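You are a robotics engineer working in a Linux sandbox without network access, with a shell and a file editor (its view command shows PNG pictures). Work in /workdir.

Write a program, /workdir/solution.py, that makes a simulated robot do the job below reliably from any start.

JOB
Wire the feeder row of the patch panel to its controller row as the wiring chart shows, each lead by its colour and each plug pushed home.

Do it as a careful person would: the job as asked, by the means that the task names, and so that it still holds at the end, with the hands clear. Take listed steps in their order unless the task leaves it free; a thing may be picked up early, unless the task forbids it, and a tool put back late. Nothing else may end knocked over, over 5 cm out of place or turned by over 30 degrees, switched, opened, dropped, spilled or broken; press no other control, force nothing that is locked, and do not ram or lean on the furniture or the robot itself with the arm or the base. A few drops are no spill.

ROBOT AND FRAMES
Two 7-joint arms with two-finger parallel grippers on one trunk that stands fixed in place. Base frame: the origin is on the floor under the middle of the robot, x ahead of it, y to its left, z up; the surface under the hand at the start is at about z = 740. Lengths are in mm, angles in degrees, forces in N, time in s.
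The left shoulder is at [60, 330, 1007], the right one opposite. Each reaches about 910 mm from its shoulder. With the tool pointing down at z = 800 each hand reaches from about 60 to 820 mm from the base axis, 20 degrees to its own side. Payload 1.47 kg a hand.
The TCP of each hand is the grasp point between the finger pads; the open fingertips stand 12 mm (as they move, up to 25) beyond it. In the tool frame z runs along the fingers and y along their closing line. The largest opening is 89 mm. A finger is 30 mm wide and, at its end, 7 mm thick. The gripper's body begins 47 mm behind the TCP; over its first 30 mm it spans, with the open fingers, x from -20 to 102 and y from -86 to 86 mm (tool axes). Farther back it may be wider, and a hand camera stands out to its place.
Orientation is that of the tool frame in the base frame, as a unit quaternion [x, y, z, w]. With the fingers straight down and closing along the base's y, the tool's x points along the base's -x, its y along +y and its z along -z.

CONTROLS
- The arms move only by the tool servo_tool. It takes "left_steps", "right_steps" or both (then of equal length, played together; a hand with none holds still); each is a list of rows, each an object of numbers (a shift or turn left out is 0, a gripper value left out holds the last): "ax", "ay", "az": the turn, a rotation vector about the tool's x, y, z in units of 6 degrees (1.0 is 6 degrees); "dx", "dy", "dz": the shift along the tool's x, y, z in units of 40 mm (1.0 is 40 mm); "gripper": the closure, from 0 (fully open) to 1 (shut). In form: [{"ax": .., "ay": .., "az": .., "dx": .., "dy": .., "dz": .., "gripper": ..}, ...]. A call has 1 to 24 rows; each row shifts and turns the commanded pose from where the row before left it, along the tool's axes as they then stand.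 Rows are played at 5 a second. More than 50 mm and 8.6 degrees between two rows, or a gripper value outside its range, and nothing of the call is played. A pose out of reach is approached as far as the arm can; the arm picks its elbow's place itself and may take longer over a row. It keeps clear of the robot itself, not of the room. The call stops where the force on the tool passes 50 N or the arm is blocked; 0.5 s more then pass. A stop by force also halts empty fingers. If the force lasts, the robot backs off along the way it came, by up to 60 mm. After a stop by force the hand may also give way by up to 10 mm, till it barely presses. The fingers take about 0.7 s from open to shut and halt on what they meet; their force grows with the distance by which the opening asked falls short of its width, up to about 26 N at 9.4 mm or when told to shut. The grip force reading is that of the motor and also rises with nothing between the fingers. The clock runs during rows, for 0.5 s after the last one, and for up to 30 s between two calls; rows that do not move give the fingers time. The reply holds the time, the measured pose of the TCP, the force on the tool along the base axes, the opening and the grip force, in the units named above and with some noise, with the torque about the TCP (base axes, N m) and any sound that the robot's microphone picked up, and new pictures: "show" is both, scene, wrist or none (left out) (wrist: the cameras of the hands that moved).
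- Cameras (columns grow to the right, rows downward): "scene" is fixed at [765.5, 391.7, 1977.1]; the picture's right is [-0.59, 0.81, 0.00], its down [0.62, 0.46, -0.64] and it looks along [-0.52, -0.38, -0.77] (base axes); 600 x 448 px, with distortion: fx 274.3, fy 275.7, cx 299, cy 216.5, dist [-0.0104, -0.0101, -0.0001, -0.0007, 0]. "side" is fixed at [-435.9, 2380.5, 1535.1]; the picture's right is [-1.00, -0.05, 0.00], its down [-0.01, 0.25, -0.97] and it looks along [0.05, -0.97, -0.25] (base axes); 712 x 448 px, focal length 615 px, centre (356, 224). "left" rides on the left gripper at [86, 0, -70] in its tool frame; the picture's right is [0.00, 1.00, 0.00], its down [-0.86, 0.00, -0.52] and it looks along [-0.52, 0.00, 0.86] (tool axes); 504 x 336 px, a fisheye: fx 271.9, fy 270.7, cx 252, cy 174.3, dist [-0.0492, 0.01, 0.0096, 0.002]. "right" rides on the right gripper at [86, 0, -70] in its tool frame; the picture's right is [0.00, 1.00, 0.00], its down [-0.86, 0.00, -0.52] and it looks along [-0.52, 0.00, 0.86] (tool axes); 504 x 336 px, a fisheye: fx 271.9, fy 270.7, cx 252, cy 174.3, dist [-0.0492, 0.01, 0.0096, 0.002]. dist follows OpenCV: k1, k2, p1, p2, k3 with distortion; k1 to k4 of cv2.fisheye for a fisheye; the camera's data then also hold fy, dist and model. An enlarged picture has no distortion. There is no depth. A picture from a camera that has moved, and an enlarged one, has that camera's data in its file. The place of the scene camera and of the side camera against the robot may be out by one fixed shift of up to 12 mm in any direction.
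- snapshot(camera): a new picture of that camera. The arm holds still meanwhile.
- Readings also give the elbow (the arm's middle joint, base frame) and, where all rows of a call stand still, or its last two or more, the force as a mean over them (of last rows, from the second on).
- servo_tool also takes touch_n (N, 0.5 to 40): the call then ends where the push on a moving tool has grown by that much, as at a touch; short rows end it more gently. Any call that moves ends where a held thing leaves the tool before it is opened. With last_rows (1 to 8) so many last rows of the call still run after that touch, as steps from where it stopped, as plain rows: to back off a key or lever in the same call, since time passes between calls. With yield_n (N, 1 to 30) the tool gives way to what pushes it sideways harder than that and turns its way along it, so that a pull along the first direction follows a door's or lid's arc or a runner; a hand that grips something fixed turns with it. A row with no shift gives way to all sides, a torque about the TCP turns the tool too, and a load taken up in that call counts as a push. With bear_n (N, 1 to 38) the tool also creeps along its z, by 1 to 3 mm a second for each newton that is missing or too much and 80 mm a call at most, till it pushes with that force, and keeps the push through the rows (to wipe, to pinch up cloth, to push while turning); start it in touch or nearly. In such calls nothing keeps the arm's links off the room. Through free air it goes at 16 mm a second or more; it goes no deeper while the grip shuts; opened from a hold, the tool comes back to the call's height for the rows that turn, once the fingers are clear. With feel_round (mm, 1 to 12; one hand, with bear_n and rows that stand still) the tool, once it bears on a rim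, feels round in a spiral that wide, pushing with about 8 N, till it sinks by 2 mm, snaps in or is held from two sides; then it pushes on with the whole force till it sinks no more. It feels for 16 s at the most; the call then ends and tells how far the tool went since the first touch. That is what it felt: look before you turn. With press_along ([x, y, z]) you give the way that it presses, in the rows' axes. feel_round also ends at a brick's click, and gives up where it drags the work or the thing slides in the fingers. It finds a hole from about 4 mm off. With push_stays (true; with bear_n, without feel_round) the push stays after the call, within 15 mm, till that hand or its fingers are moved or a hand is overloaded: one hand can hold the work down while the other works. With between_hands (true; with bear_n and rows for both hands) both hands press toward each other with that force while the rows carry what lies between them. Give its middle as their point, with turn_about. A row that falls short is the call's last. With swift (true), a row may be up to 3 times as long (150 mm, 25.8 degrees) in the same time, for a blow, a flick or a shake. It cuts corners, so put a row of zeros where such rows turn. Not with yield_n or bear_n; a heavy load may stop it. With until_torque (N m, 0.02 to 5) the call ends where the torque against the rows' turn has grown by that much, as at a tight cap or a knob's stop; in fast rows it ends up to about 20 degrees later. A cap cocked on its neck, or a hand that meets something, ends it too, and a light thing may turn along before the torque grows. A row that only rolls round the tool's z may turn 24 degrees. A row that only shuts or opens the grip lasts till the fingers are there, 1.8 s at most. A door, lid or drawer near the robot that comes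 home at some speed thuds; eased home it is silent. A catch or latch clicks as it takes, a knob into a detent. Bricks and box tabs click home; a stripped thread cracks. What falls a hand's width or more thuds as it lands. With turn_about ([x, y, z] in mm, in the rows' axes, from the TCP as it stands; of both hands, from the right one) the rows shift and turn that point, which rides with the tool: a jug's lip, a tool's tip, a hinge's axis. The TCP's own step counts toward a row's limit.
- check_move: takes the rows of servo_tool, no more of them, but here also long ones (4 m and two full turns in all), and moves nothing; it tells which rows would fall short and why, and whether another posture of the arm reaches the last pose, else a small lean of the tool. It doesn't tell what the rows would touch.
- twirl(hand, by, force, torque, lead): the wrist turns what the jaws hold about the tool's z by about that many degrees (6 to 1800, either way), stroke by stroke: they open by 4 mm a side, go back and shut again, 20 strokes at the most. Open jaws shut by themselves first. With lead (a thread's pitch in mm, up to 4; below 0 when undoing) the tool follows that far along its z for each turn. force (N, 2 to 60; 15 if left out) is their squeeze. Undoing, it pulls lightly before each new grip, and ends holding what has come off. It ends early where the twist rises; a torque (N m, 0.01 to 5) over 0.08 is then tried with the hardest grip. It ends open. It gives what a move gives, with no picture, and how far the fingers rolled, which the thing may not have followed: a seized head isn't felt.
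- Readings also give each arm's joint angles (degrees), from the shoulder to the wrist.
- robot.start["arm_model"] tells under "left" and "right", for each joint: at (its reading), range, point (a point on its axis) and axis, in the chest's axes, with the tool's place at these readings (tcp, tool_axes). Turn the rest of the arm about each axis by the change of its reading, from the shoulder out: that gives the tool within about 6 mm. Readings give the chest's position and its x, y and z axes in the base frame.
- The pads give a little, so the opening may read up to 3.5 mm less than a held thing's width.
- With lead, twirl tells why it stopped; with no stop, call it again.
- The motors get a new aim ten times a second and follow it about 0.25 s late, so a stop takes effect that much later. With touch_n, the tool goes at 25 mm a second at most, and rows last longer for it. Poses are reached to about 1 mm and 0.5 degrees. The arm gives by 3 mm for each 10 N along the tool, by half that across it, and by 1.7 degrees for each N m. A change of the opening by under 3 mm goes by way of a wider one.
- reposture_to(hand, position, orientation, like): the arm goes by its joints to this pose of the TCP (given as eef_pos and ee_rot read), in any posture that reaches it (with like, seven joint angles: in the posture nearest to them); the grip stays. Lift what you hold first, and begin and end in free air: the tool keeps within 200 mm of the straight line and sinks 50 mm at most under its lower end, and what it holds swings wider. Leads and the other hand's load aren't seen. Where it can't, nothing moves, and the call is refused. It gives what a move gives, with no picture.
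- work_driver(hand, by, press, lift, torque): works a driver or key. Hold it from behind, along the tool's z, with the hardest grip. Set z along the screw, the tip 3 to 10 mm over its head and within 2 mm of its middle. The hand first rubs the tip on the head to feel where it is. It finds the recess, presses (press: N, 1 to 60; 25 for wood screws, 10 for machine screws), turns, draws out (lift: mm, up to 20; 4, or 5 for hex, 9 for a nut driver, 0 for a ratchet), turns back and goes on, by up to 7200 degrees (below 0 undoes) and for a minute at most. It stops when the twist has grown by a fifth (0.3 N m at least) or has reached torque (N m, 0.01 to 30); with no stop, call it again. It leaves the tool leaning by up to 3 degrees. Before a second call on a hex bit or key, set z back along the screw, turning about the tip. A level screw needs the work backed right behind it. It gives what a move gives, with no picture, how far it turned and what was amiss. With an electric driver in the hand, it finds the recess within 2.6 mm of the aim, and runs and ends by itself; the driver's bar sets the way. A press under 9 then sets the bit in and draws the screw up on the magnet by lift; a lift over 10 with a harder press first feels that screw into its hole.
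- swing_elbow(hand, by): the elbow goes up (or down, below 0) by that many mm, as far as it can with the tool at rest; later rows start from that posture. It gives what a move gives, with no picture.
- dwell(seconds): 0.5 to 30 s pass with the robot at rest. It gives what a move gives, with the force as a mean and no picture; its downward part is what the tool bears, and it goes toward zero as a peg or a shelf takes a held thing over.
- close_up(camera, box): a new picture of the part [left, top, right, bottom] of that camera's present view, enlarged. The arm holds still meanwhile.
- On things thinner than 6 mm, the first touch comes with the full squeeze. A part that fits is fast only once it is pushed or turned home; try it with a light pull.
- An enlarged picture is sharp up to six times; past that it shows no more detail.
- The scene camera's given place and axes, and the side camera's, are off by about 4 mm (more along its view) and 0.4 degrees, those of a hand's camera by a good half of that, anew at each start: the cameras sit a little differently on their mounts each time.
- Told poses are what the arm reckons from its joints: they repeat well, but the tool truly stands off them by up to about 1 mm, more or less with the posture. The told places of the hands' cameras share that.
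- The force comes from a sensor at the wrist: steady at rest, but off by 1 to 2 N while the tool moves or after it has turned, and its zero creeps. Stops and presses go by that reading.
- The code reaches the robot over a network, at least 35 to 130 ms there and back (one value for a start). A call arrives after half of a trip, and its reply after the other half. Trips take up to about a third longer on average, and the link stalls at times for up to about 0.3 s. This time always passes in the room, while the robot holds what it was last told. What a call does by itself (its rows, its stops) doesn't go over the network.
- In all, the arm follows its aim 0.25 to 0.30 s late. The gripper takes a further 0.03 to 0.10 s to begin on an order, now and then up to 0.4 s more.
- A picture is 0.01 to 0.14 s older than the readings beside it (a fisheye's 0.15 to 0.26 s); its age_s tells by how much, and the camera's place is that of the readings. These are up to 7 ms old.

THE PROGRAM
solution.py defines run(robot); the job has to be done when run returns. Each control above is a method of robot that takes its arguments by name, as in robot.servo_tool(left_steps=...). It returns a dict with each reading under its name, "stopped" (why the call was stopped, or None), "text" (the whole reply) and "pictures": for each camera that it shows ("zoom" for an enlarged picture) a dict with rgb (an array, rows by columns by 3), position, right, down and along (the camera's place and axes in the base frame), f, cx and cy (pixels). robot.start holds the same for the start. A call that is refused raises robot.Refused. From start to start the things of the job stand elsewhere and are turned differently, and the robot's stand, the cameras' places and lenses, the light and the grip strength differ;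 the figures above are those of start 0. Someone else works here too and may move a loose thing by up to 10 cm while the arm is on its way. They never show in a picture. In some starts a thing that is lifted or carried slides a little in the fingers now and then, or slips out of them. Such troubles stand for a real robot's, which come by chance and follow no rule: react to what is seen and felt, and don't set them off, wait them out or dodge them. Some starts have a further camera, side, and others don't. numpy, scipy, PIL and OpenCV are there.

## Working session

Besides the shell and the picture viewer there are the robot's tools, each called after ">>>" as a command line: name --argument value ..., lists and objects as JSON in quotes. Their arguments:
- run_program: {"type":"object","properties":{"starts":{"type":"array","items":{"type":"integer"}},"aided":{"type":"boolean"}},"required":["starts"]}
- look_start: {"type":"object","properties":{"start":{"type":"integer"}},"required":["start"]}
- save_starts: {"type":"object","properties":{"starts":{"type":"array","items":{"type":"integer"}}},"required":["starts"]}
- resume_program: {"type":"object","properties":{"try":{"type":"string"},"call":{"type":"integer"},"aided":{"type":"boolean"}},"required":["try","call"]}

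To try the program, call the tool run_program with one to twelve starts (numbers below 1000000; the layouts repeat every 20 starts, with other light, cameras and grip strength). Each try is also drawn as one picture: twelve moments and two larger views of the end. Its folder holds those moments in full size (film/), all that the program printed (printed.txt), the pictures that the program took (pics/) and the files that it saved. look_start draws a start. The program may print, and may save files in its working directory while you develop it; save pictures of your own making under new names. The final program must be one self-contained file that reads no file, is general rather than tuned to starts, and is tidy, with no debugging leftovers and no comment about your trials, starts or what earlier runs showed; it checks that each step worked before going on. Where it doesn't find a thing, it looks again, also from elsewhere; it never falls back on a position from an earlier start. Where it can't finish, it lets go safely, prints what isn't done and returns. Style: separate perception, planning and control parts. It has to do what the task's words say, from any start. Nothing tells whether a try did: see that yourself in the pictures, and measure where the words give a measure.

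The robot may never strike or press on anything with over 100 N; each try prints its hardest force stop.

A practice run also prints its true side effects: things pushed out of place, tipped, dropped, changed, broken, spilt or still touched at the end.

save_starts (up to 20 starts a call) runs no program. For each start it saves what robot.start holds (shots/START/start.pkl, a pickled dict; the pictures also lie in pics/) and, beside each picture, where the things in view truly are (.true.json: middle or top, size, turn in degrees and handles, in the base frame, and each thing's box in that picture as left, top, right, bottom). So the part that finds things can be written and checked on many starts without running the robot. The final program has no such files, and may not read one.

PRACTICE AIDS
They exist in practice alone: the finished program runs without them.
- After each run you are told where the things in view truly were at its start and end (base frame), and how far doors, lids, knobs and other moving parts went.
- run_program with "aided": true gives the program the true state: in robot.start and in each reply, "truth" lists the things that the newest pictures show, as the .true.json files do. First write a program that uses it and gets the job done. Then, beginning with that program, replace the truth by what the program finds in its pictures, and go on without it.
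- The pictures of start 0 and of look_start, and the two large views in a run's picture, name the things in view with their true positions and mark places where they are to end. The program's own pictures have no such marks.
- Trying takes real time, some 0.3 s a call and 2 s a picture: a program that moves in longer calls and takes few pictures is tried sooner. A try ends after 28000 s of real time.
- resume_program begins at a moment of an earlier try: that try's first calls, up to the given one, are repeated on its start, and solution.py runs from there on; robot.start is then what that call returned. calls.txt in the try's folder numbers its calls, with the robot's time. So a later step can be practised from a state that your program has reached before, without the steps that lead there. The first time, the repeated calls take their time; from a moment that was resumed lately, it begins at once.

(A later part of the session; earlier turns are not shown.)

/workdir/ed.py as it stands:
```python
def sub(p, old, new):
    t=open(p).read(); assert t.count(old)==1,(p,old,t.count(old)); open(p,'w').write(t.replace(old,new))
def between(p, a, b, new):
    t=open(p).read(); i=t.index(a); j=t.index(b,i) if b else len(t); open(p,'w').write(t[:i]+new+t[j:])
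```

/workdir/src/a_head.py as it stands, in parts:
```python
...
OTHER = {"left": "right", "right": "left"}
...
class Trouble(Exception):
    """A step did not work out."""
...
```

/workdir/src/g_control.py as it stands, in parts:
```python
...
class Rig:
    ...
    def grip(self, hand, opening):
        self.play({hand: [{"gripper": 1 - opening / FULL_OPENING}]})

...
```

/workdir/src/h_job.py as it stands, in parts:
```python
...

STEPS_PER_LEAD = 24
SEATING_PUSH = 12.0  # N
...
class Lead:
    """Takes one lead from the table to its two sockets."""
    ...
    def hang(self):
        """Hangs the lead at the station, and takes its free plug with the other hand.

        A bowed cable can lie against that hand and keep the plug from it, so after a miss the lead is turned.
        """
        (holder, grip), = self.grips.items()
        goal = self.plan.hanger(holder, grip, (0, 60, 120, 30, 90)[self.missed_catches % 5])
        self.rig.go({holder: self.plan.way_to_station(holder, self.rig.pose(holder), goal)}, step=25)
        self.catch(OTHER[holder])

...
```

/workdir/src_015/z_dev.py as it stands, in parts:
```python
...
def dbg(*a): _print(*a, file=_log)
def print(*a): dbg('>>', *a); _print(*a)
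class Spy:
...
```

View /workdir/v/a.png

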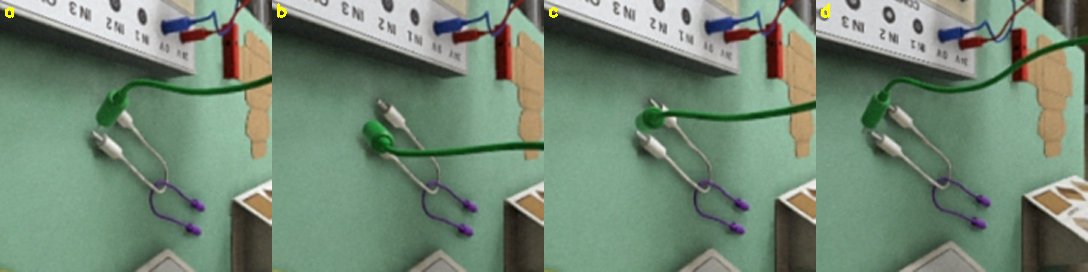

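```bash
cd /workdir && python3 - <<'P'
from ed import *
p='src/h_job.py'
sub(p,'(0, 60, 120, 30, 90)[self.missed_catches % 5]','HANGER_TURNS[self.missed_catches % len(HANGER_TURNS)]')
sub(p,'STEPS_PER_LEAD = 24','STEPS_PER_LEAD = 30\nHANGER_TURNS = (0, 60, 120, 30, 180, 90, 150)')
P
cat > src/x_force.py <<'P'
_push, _catch, _ctl = Lead.push_home, Lead.catch, Lead.plug_controller_end
def _forced(self): return abs(self.plan.panel.middle[0] - 375) < 15
def _once(self, key):
    done = self.__dict__.setdefault('_done', set())
    if key in done or not _forced(self): return False
    done.add(key); dbg('FORCE', key); return True
def push_home(self, hand, hole, yaw):
    k, row = self.plan.order.index(self.colour), self.plan.hands.index(hand)
    if (k, row) in ((1, 1), (3, 0), (6, 1)) and _once(self, 'spoil'):
        self.failed_pushes[row] = 2
        raise Trouble('test')
    if (k, row) == (2, 0) and (_once(self, 's1') or _once(self, 's2')):
        raise Trouble('test')
    _push(self, hand, hole, yaw)
def catch(self, hand):
    if self.plan.order.index(self.colour) == 0 and _once(self, 'drop'):
        self.rig.grip(OTHER[hand], 30); self.rig.grip(OTHER[hand], 0)
    _catch(self, hand)
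def ctl(self):
    if self.plan.order.index(self.colour) == 4 and _once(self, 'dropc'):
        hand = self.plan.hands[1]
        self.rig.grip(hand, 30); self.rig.grip(hand, 0)
    _ctl(self)
Lead.push_home, Lead.catch, Lead.plug_controller_end = push_home, catch, ctl
print = dbg_print = lambda *a: None
P
sed -i '$d' src/x_force.py; sed -i "s/^def print(\*a): dbg('>>', \*a); _print(\*a)/def print(*a):\n    dbg('>>', *a)\n    if a[0].startswith(('not done', 'all')): _print(*a)/" src/z_dev.py; ./mk.sh src/x_force.py
```

```text
1512 solution.py
```

>>> run_program --starts '[33,34,36,38,43,31,32,37,39,49,48,45]'

```text
start 33: the program ran to its end; ended at 1298 s after 843 calls; force stops 0; side effects: none; picture: runs/016_start33/film.png
truly, at the start (base frame, mm): red lead middle [471.0, -207.0, 743.0]; red plug middle [511.0, -275.0, 747.0], turned -147.0 degrees; red plug middle [478.0, -297.0, 747.0], turned -147.0 degrees; blue lead middle [387.0, 162.0, 743.0]; blue plug middle [304.0, 191.0, 747.0], turned 58.0 degrees; blue plug middle [325.0, 225.0, 747.0], turned 58.0 degrees; yellow lead middle [627.0, -266.0, 743.0]; yellow plug middle [645.0, -352.0, 747.0], turned 178.0 degrees; yellow plug middle [605.0, -351.0, 747.0], turned 178.0 degrees; green lead middle [533.0, 44.0, 744.0]; green plug middle [491.0, 121.0, 747.0], turned 16.0 degrees; green plug middle [530.0, 132.0, 747.0], turned 14.0 degrees; white lead middle [556.0, 42.0, 745.0]; white plug middle [526.0, -40.0, 747.0], turned 152.0 degrees; white plug middle [495.0, -22.0, 747.0], turned 148.0 degrees; orange lead middle [407.0, -314.0, 743.0]
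truly, at the end (base frame, mm): red lead middle [390.0, -18.0, 831.0]; red plug middle [342.0, 0.0, 791.0], turned -46.0 degrees; red plug middle [408.0, 45.0, 791.0], turned -148.0 degrees; blue lead middle [351.0, -6.0, 837.0]; blue plug middle [342.0, 45.0, 791.0], turned -6.0 degrees; blue plug middle [408.0, 0.0, 791.0], turned -178.0 degrees; yellow lead middle [388.0, -122.0, 825.0]; yellow plug middle [342.0, -135.0, 791.0], turned -14.0 degrees; yellow plug middle [408.0, -45.0, 791.0], turned -116.0 degrees; green lead middle [362.0, -104.0, 850.0]; green plug middle [342.0, -45.0, 791.0], turned -3.0 degrees; green plug middle [408.0, -90.0, 791.0], turned -21.0 degrees; white lead middle [403.0, -208.0, 816.0]; white plug middle [342.0, -225.0, 792.0], turned -75.0 degrees; white plug middle [408.0, -135.0, 791.0], turned -157.0 degrees; orange lead middle [349.0, -158.0, 837.0]
all leads are plugged home

start 34: the program ran to its end; ended at 1299 s after 818 calls; force stops 0; side effects: none; picture: runs/016_start34/film.png
truly, at the start (base frame, mm): red lead middle [517.0, -85.0, 743.0]; red plug middle [550.0, -167.0, 747.0], turned -171.0 degrees; red plug middle [510.0, -173.0, 747.0], turned -171.0 degrees; blue lead middle [489.0, 272.0, 743.0]; blue plug middle [401.0, 278.0, 747.0], turned 72.0 degrees; blue plug middle [414.0, 316.0, 747.0], turned 72.0 degrees; yellow lead middle [545.0, -175.0, 743.0]; yellow plug middle [592.0, -250.0, 747.0], turned -161.0 degrees; yellow plug middle [554.0, -263.0, 747.0], turned -161.0 degrees; green lead middle [504.0, 142.0, 743.0]; green plug middle [479.0, 226.0, 747.0], turned 4.0 degrees; green plug middle [519.0, 229.0, 747.0], turned 4.0 degrees; white lead middle [588.0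, 76.0, 743.0]; white plug middle [557.0, -6.0, 747.0], turned 147.0 degrees; white plug middle [524.0, 16.0, 747.0], turned 147.0 degrees; orange lead middle [501.0, -259.0, 743.0]
truly, at the end (base frame, mm): red lead middle [350.0, 151.0, 839.0]; red plug middle [408.0, 145.0, 791.0], turned -2.0 degrees; red plug middle [342.0, 100.0, 791.0], turned 178.0 degrees; blue lead middle [404.0, 154.0, 833.0]; blue plug middle [408.0, 100.0, 791.0], turned -11.0 degrees; blue plug middle [342.0, 145.0, 792.0], turned 146.0 degrees; yellow lead middle [354.0, 39.0, 850.0]; yellow plug middle [408.0, 55.0, 791.0], turned 162.0 degrees; yellow plug middle [342.0, -35.0, 791.0], turned -170.0 degrees; green lead middle [378.0, 72.0, 828.0]; green plug middle [408.0, 10.0, 791.0], turned -53.0 degrees; green plug middle [342.0, 55.0, 791.0], turned -167.0 degrees; white lead middle [352.0, -59.0, 840.0]; white plug middle [408.0, -35.0, 791.0], turned 63.0 degrees; white plug middle [342.0, -125.0, 791.0], turned -169.0 degrees; orange lead middle [410.0, -8.0, 840.0]
all leads are plugged home

start 36: the program ran to its end; ended at 1614 s after 1002 calls; force stops 0; side effects: none; picture: runs/016_start36/film.png
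truly, at the start (base frame, mm): red lead middle [557.0, -90.0, 743.0]; red plug middle [556.0, -177.0, 747.0], turned 163.0 degrees; red plug middle [518.0, -166.0, 747.0], turned 163.0 degrees; blue lead middle [451.0, 233.0, 743.0]; blue plug middle [381.0, 189.0, 747.0], turned 113.0 degrees; blue plug middle [365.0, 226.0, 747.0], turned 113.0 degrees; yellow lead middle [625.0, -238.0, 743.0]; yellow plug middle [608.0, -325.0, 747.0], turned 155.0 degrees; yellow plug middle [572.0, -308.0, 747.0], turned 155.0 degrees; green lead middle [501.0, 173.0, 743.0]; green plug middle [504.0, 261.0, 747.0], turned -15.0 degrees; green plug middle [542.0, 251.0, 747.0], turned -15.0 degrees; white lead middle [631.0, 29.0, 743.0]; white plug middle [595.0, -51.0, 747.0], turned 143.0 degrees; white plug middle [563.0, -27.0, 747.0], turned 143.0 degrees; orange lead middle [524.0, -368.0, 743.0]
truly, at the end (base frame, mm): red lead middle [393.0, 33.0, 832.0]; red plug middle [342.0, 50.0, 791.0], turned -7.0 degrees; red plug middle [408.0, 95.0, 791.0], turned -118.0 degrees; blue lead middle [350.0, 45.0, 835.0]; blue plug middle [342.0, 95.0, 791.0], turned 17.0 degrees; blue plug middle [408.0, 50.0, 791.0], turned 154.0 degrees; yellow lead middle [388.0, -70.0, 823.0]; yellow plug middle [342.0, -85.0, 791.0], turned -14.0 degrees; yellow plug middle [408.0, 5.0, 791.0], turned -113.0 degrees; green lead middle [361.0, -59.0, 840.0]; green plug middle [342.0, 5.0, 792.0], turned -12.0 degrees; green plug middle [408.0, -40.0, 791.0], turned -5.0 degrees; white lead middle [442.0, 8.0, 786.0]; white plug middle [506.0, 58.0, 754.0], turned -76.0 degrees; white plug middle [524.0, 15.0, 752.0], turned -67.0 degrees; orange lead middle [350.0, -108.0, 838.0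]
not done: the white lead

start 38: the program ran to its end; ended at 1265 s after 792 calls; force stops 0; side effects: none; picture: runs/016_start38/film.png
truly, at the start (base frame, mm): red lead middle [554.0, -57.0, 743.0]; red plug middle [547.0, -145.0, 747.0], turned 163.0 degrees; red plug middle [509.0, -133.0, 747.0], turned 163.0 degrees; blue lead middle [435.0, 303.0, 743.0]; blue plug middle [349.0, 287.0, 747.0], turned 88.0 degrees; blue plug middle [351.0, 327.0, 747.0], turned 88.0 degrees; yellow lead middle [607.0, -189.0, 743.0]; yellow plug middle [606.0, -277.0, 747.0], turned 166.0 degrees; yellow plug middle [568.0, -268.0, 747.0], turned 166.0 degrees; green lead middle [523.0, 152.0, 743.0]; green plug middle [467.0, 221.0, 747.0], turned 26.0 degrees; green plug middle [503.0, 238.0, 747.0], turned 26.0 degrees; white lead middle [598.0, 141.0, 743.0]; white plug middle [570.0, 57.0, 747.0], turned 148.0 degrees; white plug middle [535.0, 78.0, 747.0], turned 148.0 degrees; orange lead middle [391.0, -335.0, 743.0]
truly, at the end (base frame, mm): red lead middle [350.0, 150.0, 840.0]; red plug middle [408.0, 145.0, 791.0], turned 2.0 degrees; red plug middle [342.0, 100.0, 791.0], turned 179.0 degrees; blue lead middle [403.0, 160.0, 834.0]; blue plug middle [342.0, 145.0, 791.0], turned 117.0 degrees; blue plug middle [408.0, 100.0, 791.0], turned 96.0 degrees; yellow lead middle [351.0, 39.0, 846.0]; yellow plug middle [408.0, 55.0, 791.0], turned -137.0 degrees; yellow plug middle [342.0, -35.0, 791.0], turned 179.0 degrees; green lead middle [379.0, 73.0, 830.0]; green plug middle [408.0, 10.0, 791.0], turned -63.0 degrees; green plug middle [342.0, 55.0, 791.0], turned -165.0 degrees; white lead middle [352.0, -60.0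, 840.0]; white plug middle [408.0, -35.0, 791.0], turned 66.0 degrees; white plug middle [342.0, -125.0, 791.0], turned -168.0 degrees; orange lead middle [382.0, -7.0, 831.0]
all leads are plugged home

start 43: the program ran to its end; ended at 1571 s after 954 calls; force stops 0; side effects: none; picture: runs/016_start43/film.png
truly, at the start (base frame, mm): red lead middle [480.0, -67.0, 743.0]; red plug middle [521.0, -144.0, 747.0], turned -163.0 degrees; red plug middle [482.0, -156.0, 747.0], turned -163.0 degrees; blue lead middle [470.0, 356.0, 743.0]; blue plug middle [382.0, 356.0, 747.0], turned 77.0 degrees; blue plug middle [391.0, 395.0, 747.0], turned 77.0 degrees; yellow lead middle [451.0, -202.0, 743.0]; yellow plug middle [519.0, -258.0, 747.0], turned -143.0 degrees; yellow plug middle [487.0, -283.0, 747.0], turned -144.0 degrees; green lead middle [540.0, 132.0, 743.0]; green plug middle [518.0, 218.0, 747.0], turned 1.0 degrees; green plug middle [558.0, 218.0, 747.0], turned 1.0 degrees; white lead middle [489.0, 105.0, 743.0]; white plug middle [536.0, 30.0, 747.0], turned -161.0 degrees; white plug middle [498.0, 17.0, 747.0], turned -161.0 degrees; orange lead middle [396.0, -210.0, 745.0]
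truly, at the end (base frame, mm): red lead middle [351.0, 203.0, 829.0]; red plug middle [408.0, 195.0, 791.0], turned -6.0 degrees; red plug middle [342.0, 150.0, 791.0], turned 178.0 degrees; blue lead middle [474.0, 1.0, 761.0]; blue plug middle [512.0, -68.0, 747.0], turned -177.0 degrees; blue plug middle [495.0, -83.0, 750.0], turned -130.0 degrees; yellow lead middle [355.0, 92.0, 839.0]; yellow plug middle [408.0, 105.0, 791.0], turned -177.0 degrees; yellow plug middle [342.0, 15.0, 791.0], turned 177.0 degrees; green lead middle [378.0, 123.0, 829.0]; green plug middle [408.0, 60.0, 791.0], turned -63.0 degrees; green plug middle [342.0, 105.0, 791.0], turned -165.0 degrees; white lead middle [352.0, -10.0, 839.0]; white plug middle [408.0, 15.0, 791.0], turned 66.0 degrees; white plug middle [342.0, -75.0, 791.0], turned -168.0 degrees; orange lead middle [419.0, 36.0, 815.0]
not done: the blue lead

start 31: the program ran to its end; ended at 797 s after 498 calls; force stops 0; side effects: none; picture: runs/016_start31/film.png
truly, at the start (base frame, mm): red lead middle [529.0, -49.0, 743.0]; red plug middle [578.0, -116.0, 747.0], turned -147.0 degrees; red plug middle [545.0, -138.0, 747.0], turned -147.0 degrees; blue lead middle [462.0, 238.0, 743.0]; blue plug middle [375.0, 247.0, 747.0], turned 71.0 degrees; blue plug middle [388.0, 285.0, 747.0], turned 71.0 degrees; yellow lead middle [621.0, -119.0, 743.0]; yellow plug middle [678.0, -186.0, 747.0], turned -153.0 degrees; yellow plug middle [642.0, -204.0, 747.0], turned -153.0 degrees; green lead middle [554.0, 114.0, 743.0]; green plug middle [529.0, 199.0, 747.0], turned 4.0 degrees; green plug middle [569.0, 201.0, 747.0], turned 4.0 degrees; white lead middle [628.0, 54.0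, 743.0]; white plug middle [633.0, -34.0, 747.0], turned 170.0 degrees; white plug middle [593.0, -28.0, 747.0], turned 170.0 degrees; orange lead middle [495.0, -306.0, 743.0]
truly, at the end (base frame, mm): red lead middle [405.0, 149.0, 860.0]; red plug middle [458.0, 145.0, 791.0], turned -93.0 degrees; red plug middle [392.0, 100.0, 791.0], turned 167.0 degrees; blue lead middle [429.0, 163.0, 825.0]; blue plug middle [458.0, 100.0, 791.0], turned -64.0 degrees; blue plug middle [392.0, 145.0, 791.0], turned -166.0 degrees; yellow lead middle [397.0, 25.0, 859.0]; yellow plug middle [458.0, 55.0, 791.0], turned -76.0 degrees; yellow plug middle [392.0, -35.0, 791.0], turned -176.0 degrees; green lead middle [428.0, 72.0, 829.0]; green plug middle [458.0, 10.0, 791.0], turned -61.0 degrees; green plug middle [392.0, 55.0, 791.0], turned -165.0 degrees; white lead middle [397.0, -65.0, 859.0]; white plug middle [458.0, -35.0, 791.0], turned -74.0 degrees; white plug middle [392.0, -125.0, 791.0], turned -177.0 degrees; orange lead middle [412.0, -26.0, 832.0]
all leads are plugged home

start 32: the program ran to its end; ended at 839 s after 510 calls; force stops 0; side effects: none; picture: runs/016_start32/film.png
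truly, at the start (base frame, mm): red lead middle [472.0, -219.0, 743.0]; red plug middle [491.0, -305.0, 747.0], turned 179.0 degrees; red plug middle [451.0, -305.0, 747.0], turned 180.0 degrees; blue lead middle [397.0, 199.0, 743.0]; blue plug middle [309.0, 187.0, 747.0], turned 80.0 degrees; blue plug middle [316.0, 226.0, 747.0], turned 80.0 degrees; yellow lead middle [589.0, -184.0, 743.0]; yellow plug middle [581.0, -273.0, 747.0], turned 158.0 degrees; yellow plug middle [544.0, -257.0, 747.0], turned 158.0 degrees; green lead middle [498.0, 102.0, 743.0]; green plug middle [439.0, 167.0, 747.0], turned 29.0 degrees; green plug middle [474.0, 187.0, 747.0], turned 29.0 degrees; white lead middle [438.0, 3.0, 743.0]; white plug middle [475.0, -78.0, 747.0], turned -168.0 degrees; white plug middle [436.0, -86.0, 747.0], turned -168.0 degrees; orange lead middle [366.0, -256.0, 743.0]
truly, at the end (base frame, mm): red lead middle [328.0, 32.0, 830.0]; red plug middle [292.0, 50.0, 792.0], turned -15.0 degrees; red plug middle [358.0, 95.0, 792.0], turned -111.0 degrees; blue lead middle [304.0, 51.0, 863.0]; blue plug middle [292.0, 95.0, 791.0], turned 2.0 degrees; blue plug middle [358.0, 50.0, 791.0], turned -92.0 degrees; yellow lead middle [340.0, -71.0, 828.0]; yellow plug middle [292.0, -85.0, 791.0], turned -11.0 degrees; yellow plug middle [358.0, 5.0, 792.0], turned -108.0 degrees; green lead middle [301.0, -39.0, 861.0]; green plug middle [292.0, 5.0, 792.0], turned 10.0 degrees; green plug middle [358.0, -40.0, 792.0], turned -108.0 degrees; white lead middle [347.0, -162.0, 821.0]; white plug middle [292.0, -175.0, 791.0], turned -10.0 degrees; white plug middle [358.0, -85.0, 792.0], turned -119.0 degrees; orange lead middle [296.0, -109.0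, 847.0]
all leads are plugged home

start 37: the program ran to its end; ended at 772 s after 498 calls; force stops 0; side effects: none; picture: runs/016_start37/film.png
truly, at the start (base frame, mm): red lead middle [499.0, -146.0, 743.0]; red plug middle [489.0, -234.0, 747.0], turned 161.0 degrees; red plug middle [451.0, -221.0, 747.0], turned 161.0 degrees; blue lead middle [356.0, 272.0, 743.0]; blue plug middle [267.0, 276.0, 747.0], turned 68.0 degrees; blue plug middle [282.0, 313.0, 747.0], turned 68.0 degrees; yellow lead middle [535.0, -44.0, 743.0]; yellow plug middle [551.0, -131.0, 747.0], turned 177.0 degrees; yellow plug middle [511.0, -128.0, 747.0], turned 177.0 degrees; green lead middle [472.0, 177.0, 745.0]; green plug middle [445.0, 261.0, 747.0], turned 5.0 degrees; green plug middle [483.0, 263.0, 747.0], turned 6.0 degrees; white lead middle [513.0, 171.0, 744.0]; white plug middle [512.0, 85.0, 747.0], turned 162.0 degrees; white plug middle [472.0, 92.0, 747.0], turned 168.0 degrees; orange lead middle [373.0, -278.0, 743.0]
truly, at the end (base frame, mm): red lead middle [302.0, 194.0, 862.0]; red plug middle [358.0, 195.0, 791.0], turned -75.0 degrees; red plug middle [292.0, 150.0, 791.0], turned 175.0 degrees; blue lead middle [325.0, 209.0, 834.0]; blue plug middle [358.0, 150.0, 791.0], turned -57.0 degrees; blue plug middle [292.0, 195.0, 791.0], turned -151.0 degrees; yellow lead middle [297.0, 75.0, 858.0]; yellow plug middle [358.0, 105.0, 791.0], turned -73.0 degrees; yellow plug middle [292.0, 15.0, 791.0], turned 179.0 degrees; green lead middle [328.0, 123.0, 829.0]; green plug middle [358.0, 60.0, 791.0], turned -54.0 degrees; green plug middle [292.0, 105.0, 791.0], turned -170.0 degrees; white lead middle [319.0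, -17.0, 817.0]; white plug middle [358.0, 15.0, 791.0], turned 60.0 degrees; white plug middle [292.0, -75.0, 791.0], turned 101.0 degrees; orange lead middle [313.0, 23.0, 832.0]
all leads are plugged home

start 39: the program ran to its end; ended at 856 s after 576 calls; force stops 0; side effects: none; picture: runs/016_start39/film.png
truly, at the start (base frame, mm): red lead middle [448.0, -237.0, 743.0]; red plug middle [486.0, -317.0, 747.0], turned -167.0 degrees; red plug middle [447.0, -325.0, 747.0], turned -167.0 degrees; blue lead middle [343.0, 124.0, 743.0]; blue plug middle [254.0, 135.0, 747.0], turned 60.0 degrees; blue plug middle [274.0, 169.0, 747.0], turned 60.0 degrees; yellow lead middle [578.0, -260.0, 743.0]; yellow plug middle [569.0, -347.0, 747.0], turned 161.0 degrees; yellow plug middle [532.0, -334.0, 747.0], turned 161.0 degrees; green lead middle [460.0, 78.0, 743.0]; green plug middle [446.0, 165.0, 747.0], turned -4.0 degrees; green plug middle [486.0, 163.0, 747.0], turned -4.0 degrees; white lead middle [512.0, -70.0, 744.0]; white plug middle [528.0, -157.0, 747.0], turned 178.0 degrees; white plug middle [488.0, -155.0, 747.0], turned 178.0 degrees; orange lead middle [407.0, -403.0, 743.0]
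truly, at the end (base frame, mm): red lead middle [327.0, -17.0, 831.0]; red plug middle [292.0, 0.0, 791.0], turned -12.0 degrees; red plug middle [358.0, 45.0, 792.0], turned -123.0 degrees; blue lead middle [306.0, -4.0, 860.0]; blue plug middle [292.0, 45.0, 791.0], turned 11.0 degrees; blue plug middle [358.0, 0.0, 792.0], turned -85.0 degrees; yellow lead middle [336.0, -121.0, 826.0]; yellow plug middle [292.0, -135.0, 791.0], turned -13.0 degrees; yellow plug middle [358.0, -45.0, 791.0], turned -117.0 degrees; green lead middle [302.0, -84.0, 865.0]; green plug middle [292.0, -45.0, 791.0], turned -7.0 degrees; green plug middle [358.0, -90.0, 791.0], turned -104.0 degrees; white lead middle [336.0, -208.0, 811.0]; white plug middle [292.0, -225.0, 791.0], turned -11.0 degrees; white plug middle [358.0, -135.0, 791.0], turned -117.0 degrees; orange lead middle [294.0, -162.0, 836.0]
all leads are plugged home

start 49: the program ran to its end; ended at 787 s after 511 calls; force stops 0; side effects: none; picture: runs/016_start49/film.png
truly, at the start (base frame, mm): red lead middle [495.0, -182.0, 743.0]; red plug middle [479.0, -269.0, 747.0], turned 160.0 degrees; red plug middle [442.0, -253.0, 747.0], turned 153.0 degrees; blue lead middle [332.0, 322.0, 743.0]; blue plug middle [254.0, 282.0, 747.0], turned 104.0 degrees; blue plug middle [244.0, 321.0, 747.0], turned 104.0 degrees; yellow lead middle [603.0, -64.0, 743.0]; yellow plug middle [599.0, -152.0, 747.0], turned 164.0 degrees; yellow plug middle [560.0, -141.0, 747.0], turned 164.0 degrees; green lead middle [453.0, 129.0, 746.0]; green plug middle [446.0, 186.0, 747.0], turned 32.0 degrees; green plug middle [480.0, 207.0, 747.0], turned 32.0 degrees; white lead middle [519.0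, 171.0, 744.0]; white plug middle [491.0, 87.0, 747.0], turned 150.0 degrees; white plug middle [457.0, 107.0, 747.0], turned 150.0 degrees; orange lead middle [424.0, -184.0, 743.0]
truly, at the end (base frame, mm): red lead middle [302.0, 192.0, 863.0]; red plug middle [358.0, 195.0, 791.0], turned -72.0 degrees; red plug middle [292.0, 150.0, 791.0], turned 174.0 degrees; blue lead middle [329.0, 212.0, 827.0]; blue plug middle [358.0, 150.0, 791.0], turned -71.0 degrees; blue plug middle [292.0, 195.0, 791.0], turned -162.0 degrees; yellow lead middle [295.0, 77.0, 855.0]; yellow plug middle [358.0, 105.0, 791.0], turned -74.0 degrees; yellow plug middle [292.0, 15.0, 791.0], turned -176.0 degrees; green lead middle [350.0, 106.0, 813.0]; green plug middle [358.0, 60.0, 791.0], turned -76.0 degrees; green plug middle [292.0, 105.0, 792.0], turned -168.0 degrees; white lead middle [296.0, -5.0, 847.0]; white plug middle [358.0, 15.0, 791.0], turned -55.0 degrees; white plug middle [292.0, -75.0, 792.0], turned -169.0 degrees; orange lead middle [310.0, 22.0, 830.0]
all leads are plugged home

start 48: the program ran to its end; ended at 902 s after 608 calls; force stops 0; side effects: none; picture: runs/016_start48/film.png
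truly, at the start (base frame, mm): red lead middle [413.0, -124.0, 745.0]; red plug middle [482.0, -178.0, 747.0], turned -141.0 degrees; red plug middle [451.0, -203.0, 747.0], turned -142.0 degrees; blue lead middle [479.0, 352.0, 743.0]; blue plug middle [395.0, 327.0, 747.0], turned 94.0 degrees; blue plug middle [392.0, 367.0, 747.0], turned 94.0 degrees; yellow lead middle [459.0, 22.0, 743.0]; yellow plug middle [470.0, -65.0, 747.0], turned 174.0 degrees; yellow plug middle [430.0, -61.0, 747.0], turned 174.0 degrees; green lead middle [488.0, 233.0, 753.0]; green plug middle [464.0, 294.0, 747.0], turned -4.0 degrees; green plug middle [503.0, 291.0, 747.0], turned -4.0 degrees; white lead middle [500.0, 261.0, 745.0]; white plug middle [536.0, 180.0, 747.0], turned -169.0 degrees; white plug middle [496.0, 172.0, 747.0], turned -170.0 degrees; orange lead middle [379.0, -176.0, 746.0]
truly, at the end (base frame, mm): red lead middle [302.0, 240.0, 865.0]; red plug middle [358.0, 245.0, 791.0], turned -79.0 degrees; red plug middle [292.0, 200.0, 791.0], turned -170.0 degrees; blue lead middle [328.0, 262.0, 826.0]; blue plug middle [358.0, 200.0, 791.0], turned -65.0 degrees; blue plug middle [292.0, 245.0, 791.0], turned -165.0 degrees; yellow lead middle [299.0, 125.0, 861.0]; yellow plug middle [358.0, 155.0, 791.0], turned -74.0 degrees; yellow plug middle [292.0, 65.0, 791.0], turned -178.0 degrees; green lead middle [315.0, 142.0, 846.0]; green plug middle [358.0, 110.0, 791.0], turned -27.0 degrees; green plug middle [292.0, 155.0, 791.0], turned -100.0 degrees; white lead middle [303.0, 41.0, 849.0]; white plug middle [358.0, 65.0, 791.0], turned 38.0 degrees; white plug middle [292.0, -25.0, 791.0], turned 6.0 degrees; orange lead middle [317.0,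 63.0, 837.0]
all leads are plugged home

start 45: the program ran to its end; ended at 1031 s after 695 calls; force stops 0; side effects: none; picture: runs/016_start45/film.png
truly, at the start (base frame, mm): red lead middle [452.0, 6.0, 743.0]; red plug middle [468.0, -81.0, 747.0], turned 177.0 degrees; red plug middle [428.0, -79.0, 747.0], turned 177.0 degrees; blue lead middle [394.0, 336.0, 743.0]; blue plug middle [309.0, 361.0, 747.0], turned 61.0 degrees; blue plug middle [329.0, 395.0, 747.0], turned 61.0 degrees; yellow lead middle [486.0, -89.0, 743.0]; yellow plug middle [504.0, -165.0, 747.0], turned -163.0 degrees; yellow plug middle [466.0, -177.0, 747.0], turned -163.0 degrees; green lead middle [505.0, 220.0, 743.0]; green plug middle [453.0, 292.0, 747.0], turned 23.0 degrees; green plug middle [490.0, 307.0, 747.0], turned 23.0 degrees; white lead middle [430.0, 219.0, 743.0]; white plug middle [484.0, 154.0, 747.0], turned -146.0 degrees; white plug middle [450.0, 131.0, 747.0], turned -146.0 degrees; orange lead middle [427.0, -127.0, 751.0]
truly, at the end (base frame, mm): red lead middle [301.0, 242.0, 863.0]; red plug middle [358.0, 245.0, 791.0], turned -75.0 degrees; red plug middle [292.0, 200.0, 791.0], turned 177.0 degrees; blue lead middle [328.0, 262.0, 827.0]; blue plug middle [358.0, 200.0, 791.0], turned -61.0 degrees; blue plug middle [292.0, 245.0, 791.0], turned -166.0 degrees; yellow lead middle [301.0, 133.0, 850.0]; yellow plug middle [358.0, 155.0, 791.0], turned -114.0 degrees; yellow plug middle [292.0, 65.0, 791.0], turned 153.0 degrees; green lead middle [328.0, 173.0, 829.0]; green plug middle [358.0, 110.0, 791.0], turned -67.0 degrees; green plug middle [292.0, 155.0, 791.0], turned -165.0 degrees; white lead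 middle [299.0, 46.0, 849.0]; white plug middle [358.0, 65.0, 791.0], turned -69.0 degrees; white plug middle [292.0, -25.0, 791.0], turned -172.0 degrees; orange lead middle [306.0, 44.0, 807.0]
all leads are plugged home
```

```bash
cd /workdir; for s in 31 32 37 39 49 48 45 33 34 38 36 43; do echo "-- $s"; grep -h -E '^(>>|FORCE)' runs/016_start$s/dev.txt | grep -v -E 'test|all leads' | cut -c1-110 | sed 's/ lead//;s/^>> //' | uniq -c | sed 's/^ *//' | head -14 | tr '\n' ';'; echo; done
```

```text
-- 31

-- 32
1 orange: a plug would not go home;
-- 37

-- 39
1 purple: a plug would not go home;1 green: a plug would not go home;2 red: a plug would not go home;
-- 49

-- 48
1 green: the right fingers closed to 0 mm, not on a plug;1 green: a move was stopped: stopped in row 3 (right hand): the held thing left the tool; the commanded ;1 green: the right fingers closed to 0 mm, not on a plug;
-- 45
2 orange: the left fingers closed to 0 mm, not on a plug;1 purple: a pin did not find its hole;5 purple: a plug would not go home;1 purple: its free plug was not seen hanging;
-- 33
1 FORCE drop;1 white: the plug slipped from the right hand;2 white: its free plug was not seen hanging;1 FORCE spoil;1 purple: its free plug was not seen hanging;1 FORCE s1;1 FORCE s2;1 FORCE spoil;1 orange: its free plug was not seen hanging;1 FORCE dropc;1 green: the plug slipped from the right hand;1 green: its free plug hangs at a bad slant;1 FORCE spoil;1 blue: its free plug was not seen hanging;
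-- 34
1 FORCE drop;1 blue: the plug slipped from the left hand;1 FORCE spoil;1 red: its free plug was not seen hanging;1 green: the left fingers closed to 10 mm, not on a plug;1 FORCE s1;1 FORCE s2;1 FORCE spoil;1 FORCE dropc;1 yellow: the plug slipped from the left hand;1 FORCE spoil;2 white: its free plug was not seen hanging;
-- 38
1 FORCE drop;1 blue: the plug slipped from the left hand;1 blue: the right fingers closed to 0 mm, not on a plug;1 blue: the left fingers closed to 0 mm, not on a plug;1 FORCE spoil;1 red: its free plug was not seen hanging;1 FORCE s1;1 FORCE s2;1 FORCE spoil;1 FORCE dropc;1 yellow: the plug slipped from the left hand;1 yellow: the left fingers closed to 0 mm, not on a plug;1 FORCE spoil;1 white: its free plug was not seen hanging;
-- 36
1 FORCE drop;1 white: the plug slipped from the right hand;28 white: its plug is no longer where it was seen;1 FORCE spoil;1 purple: its free plug was not seen hanging;1 FORCE s1;1 FORCE s2;1 FORCE spoil;1 orange: its free plug was not seen hanging;1 FORCE dropc;1 green: the plug slipped from the right hand;1 FORCE spoil;1 blue: its free plug hangs at a bad slant;1 not done: the white;
-- 43
1 FORCE drop;1 blue: the plug slipped from the left hand;28 blue: its plug is no longer where it was seen;1 FORCE spoil;1 red: its free plug hangs at a bad slant;1 FORCE s1;1 FORCE s2;1 FORCE spoil;1 FORCE dropc;1 yellow: the plug slipped from the left hand;1 FORCE spoil;1 white: the left fingers closed to 0 mm, not on a plug;1 white: its free plug hangs at a bad slant;1 not done: the blue;
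```

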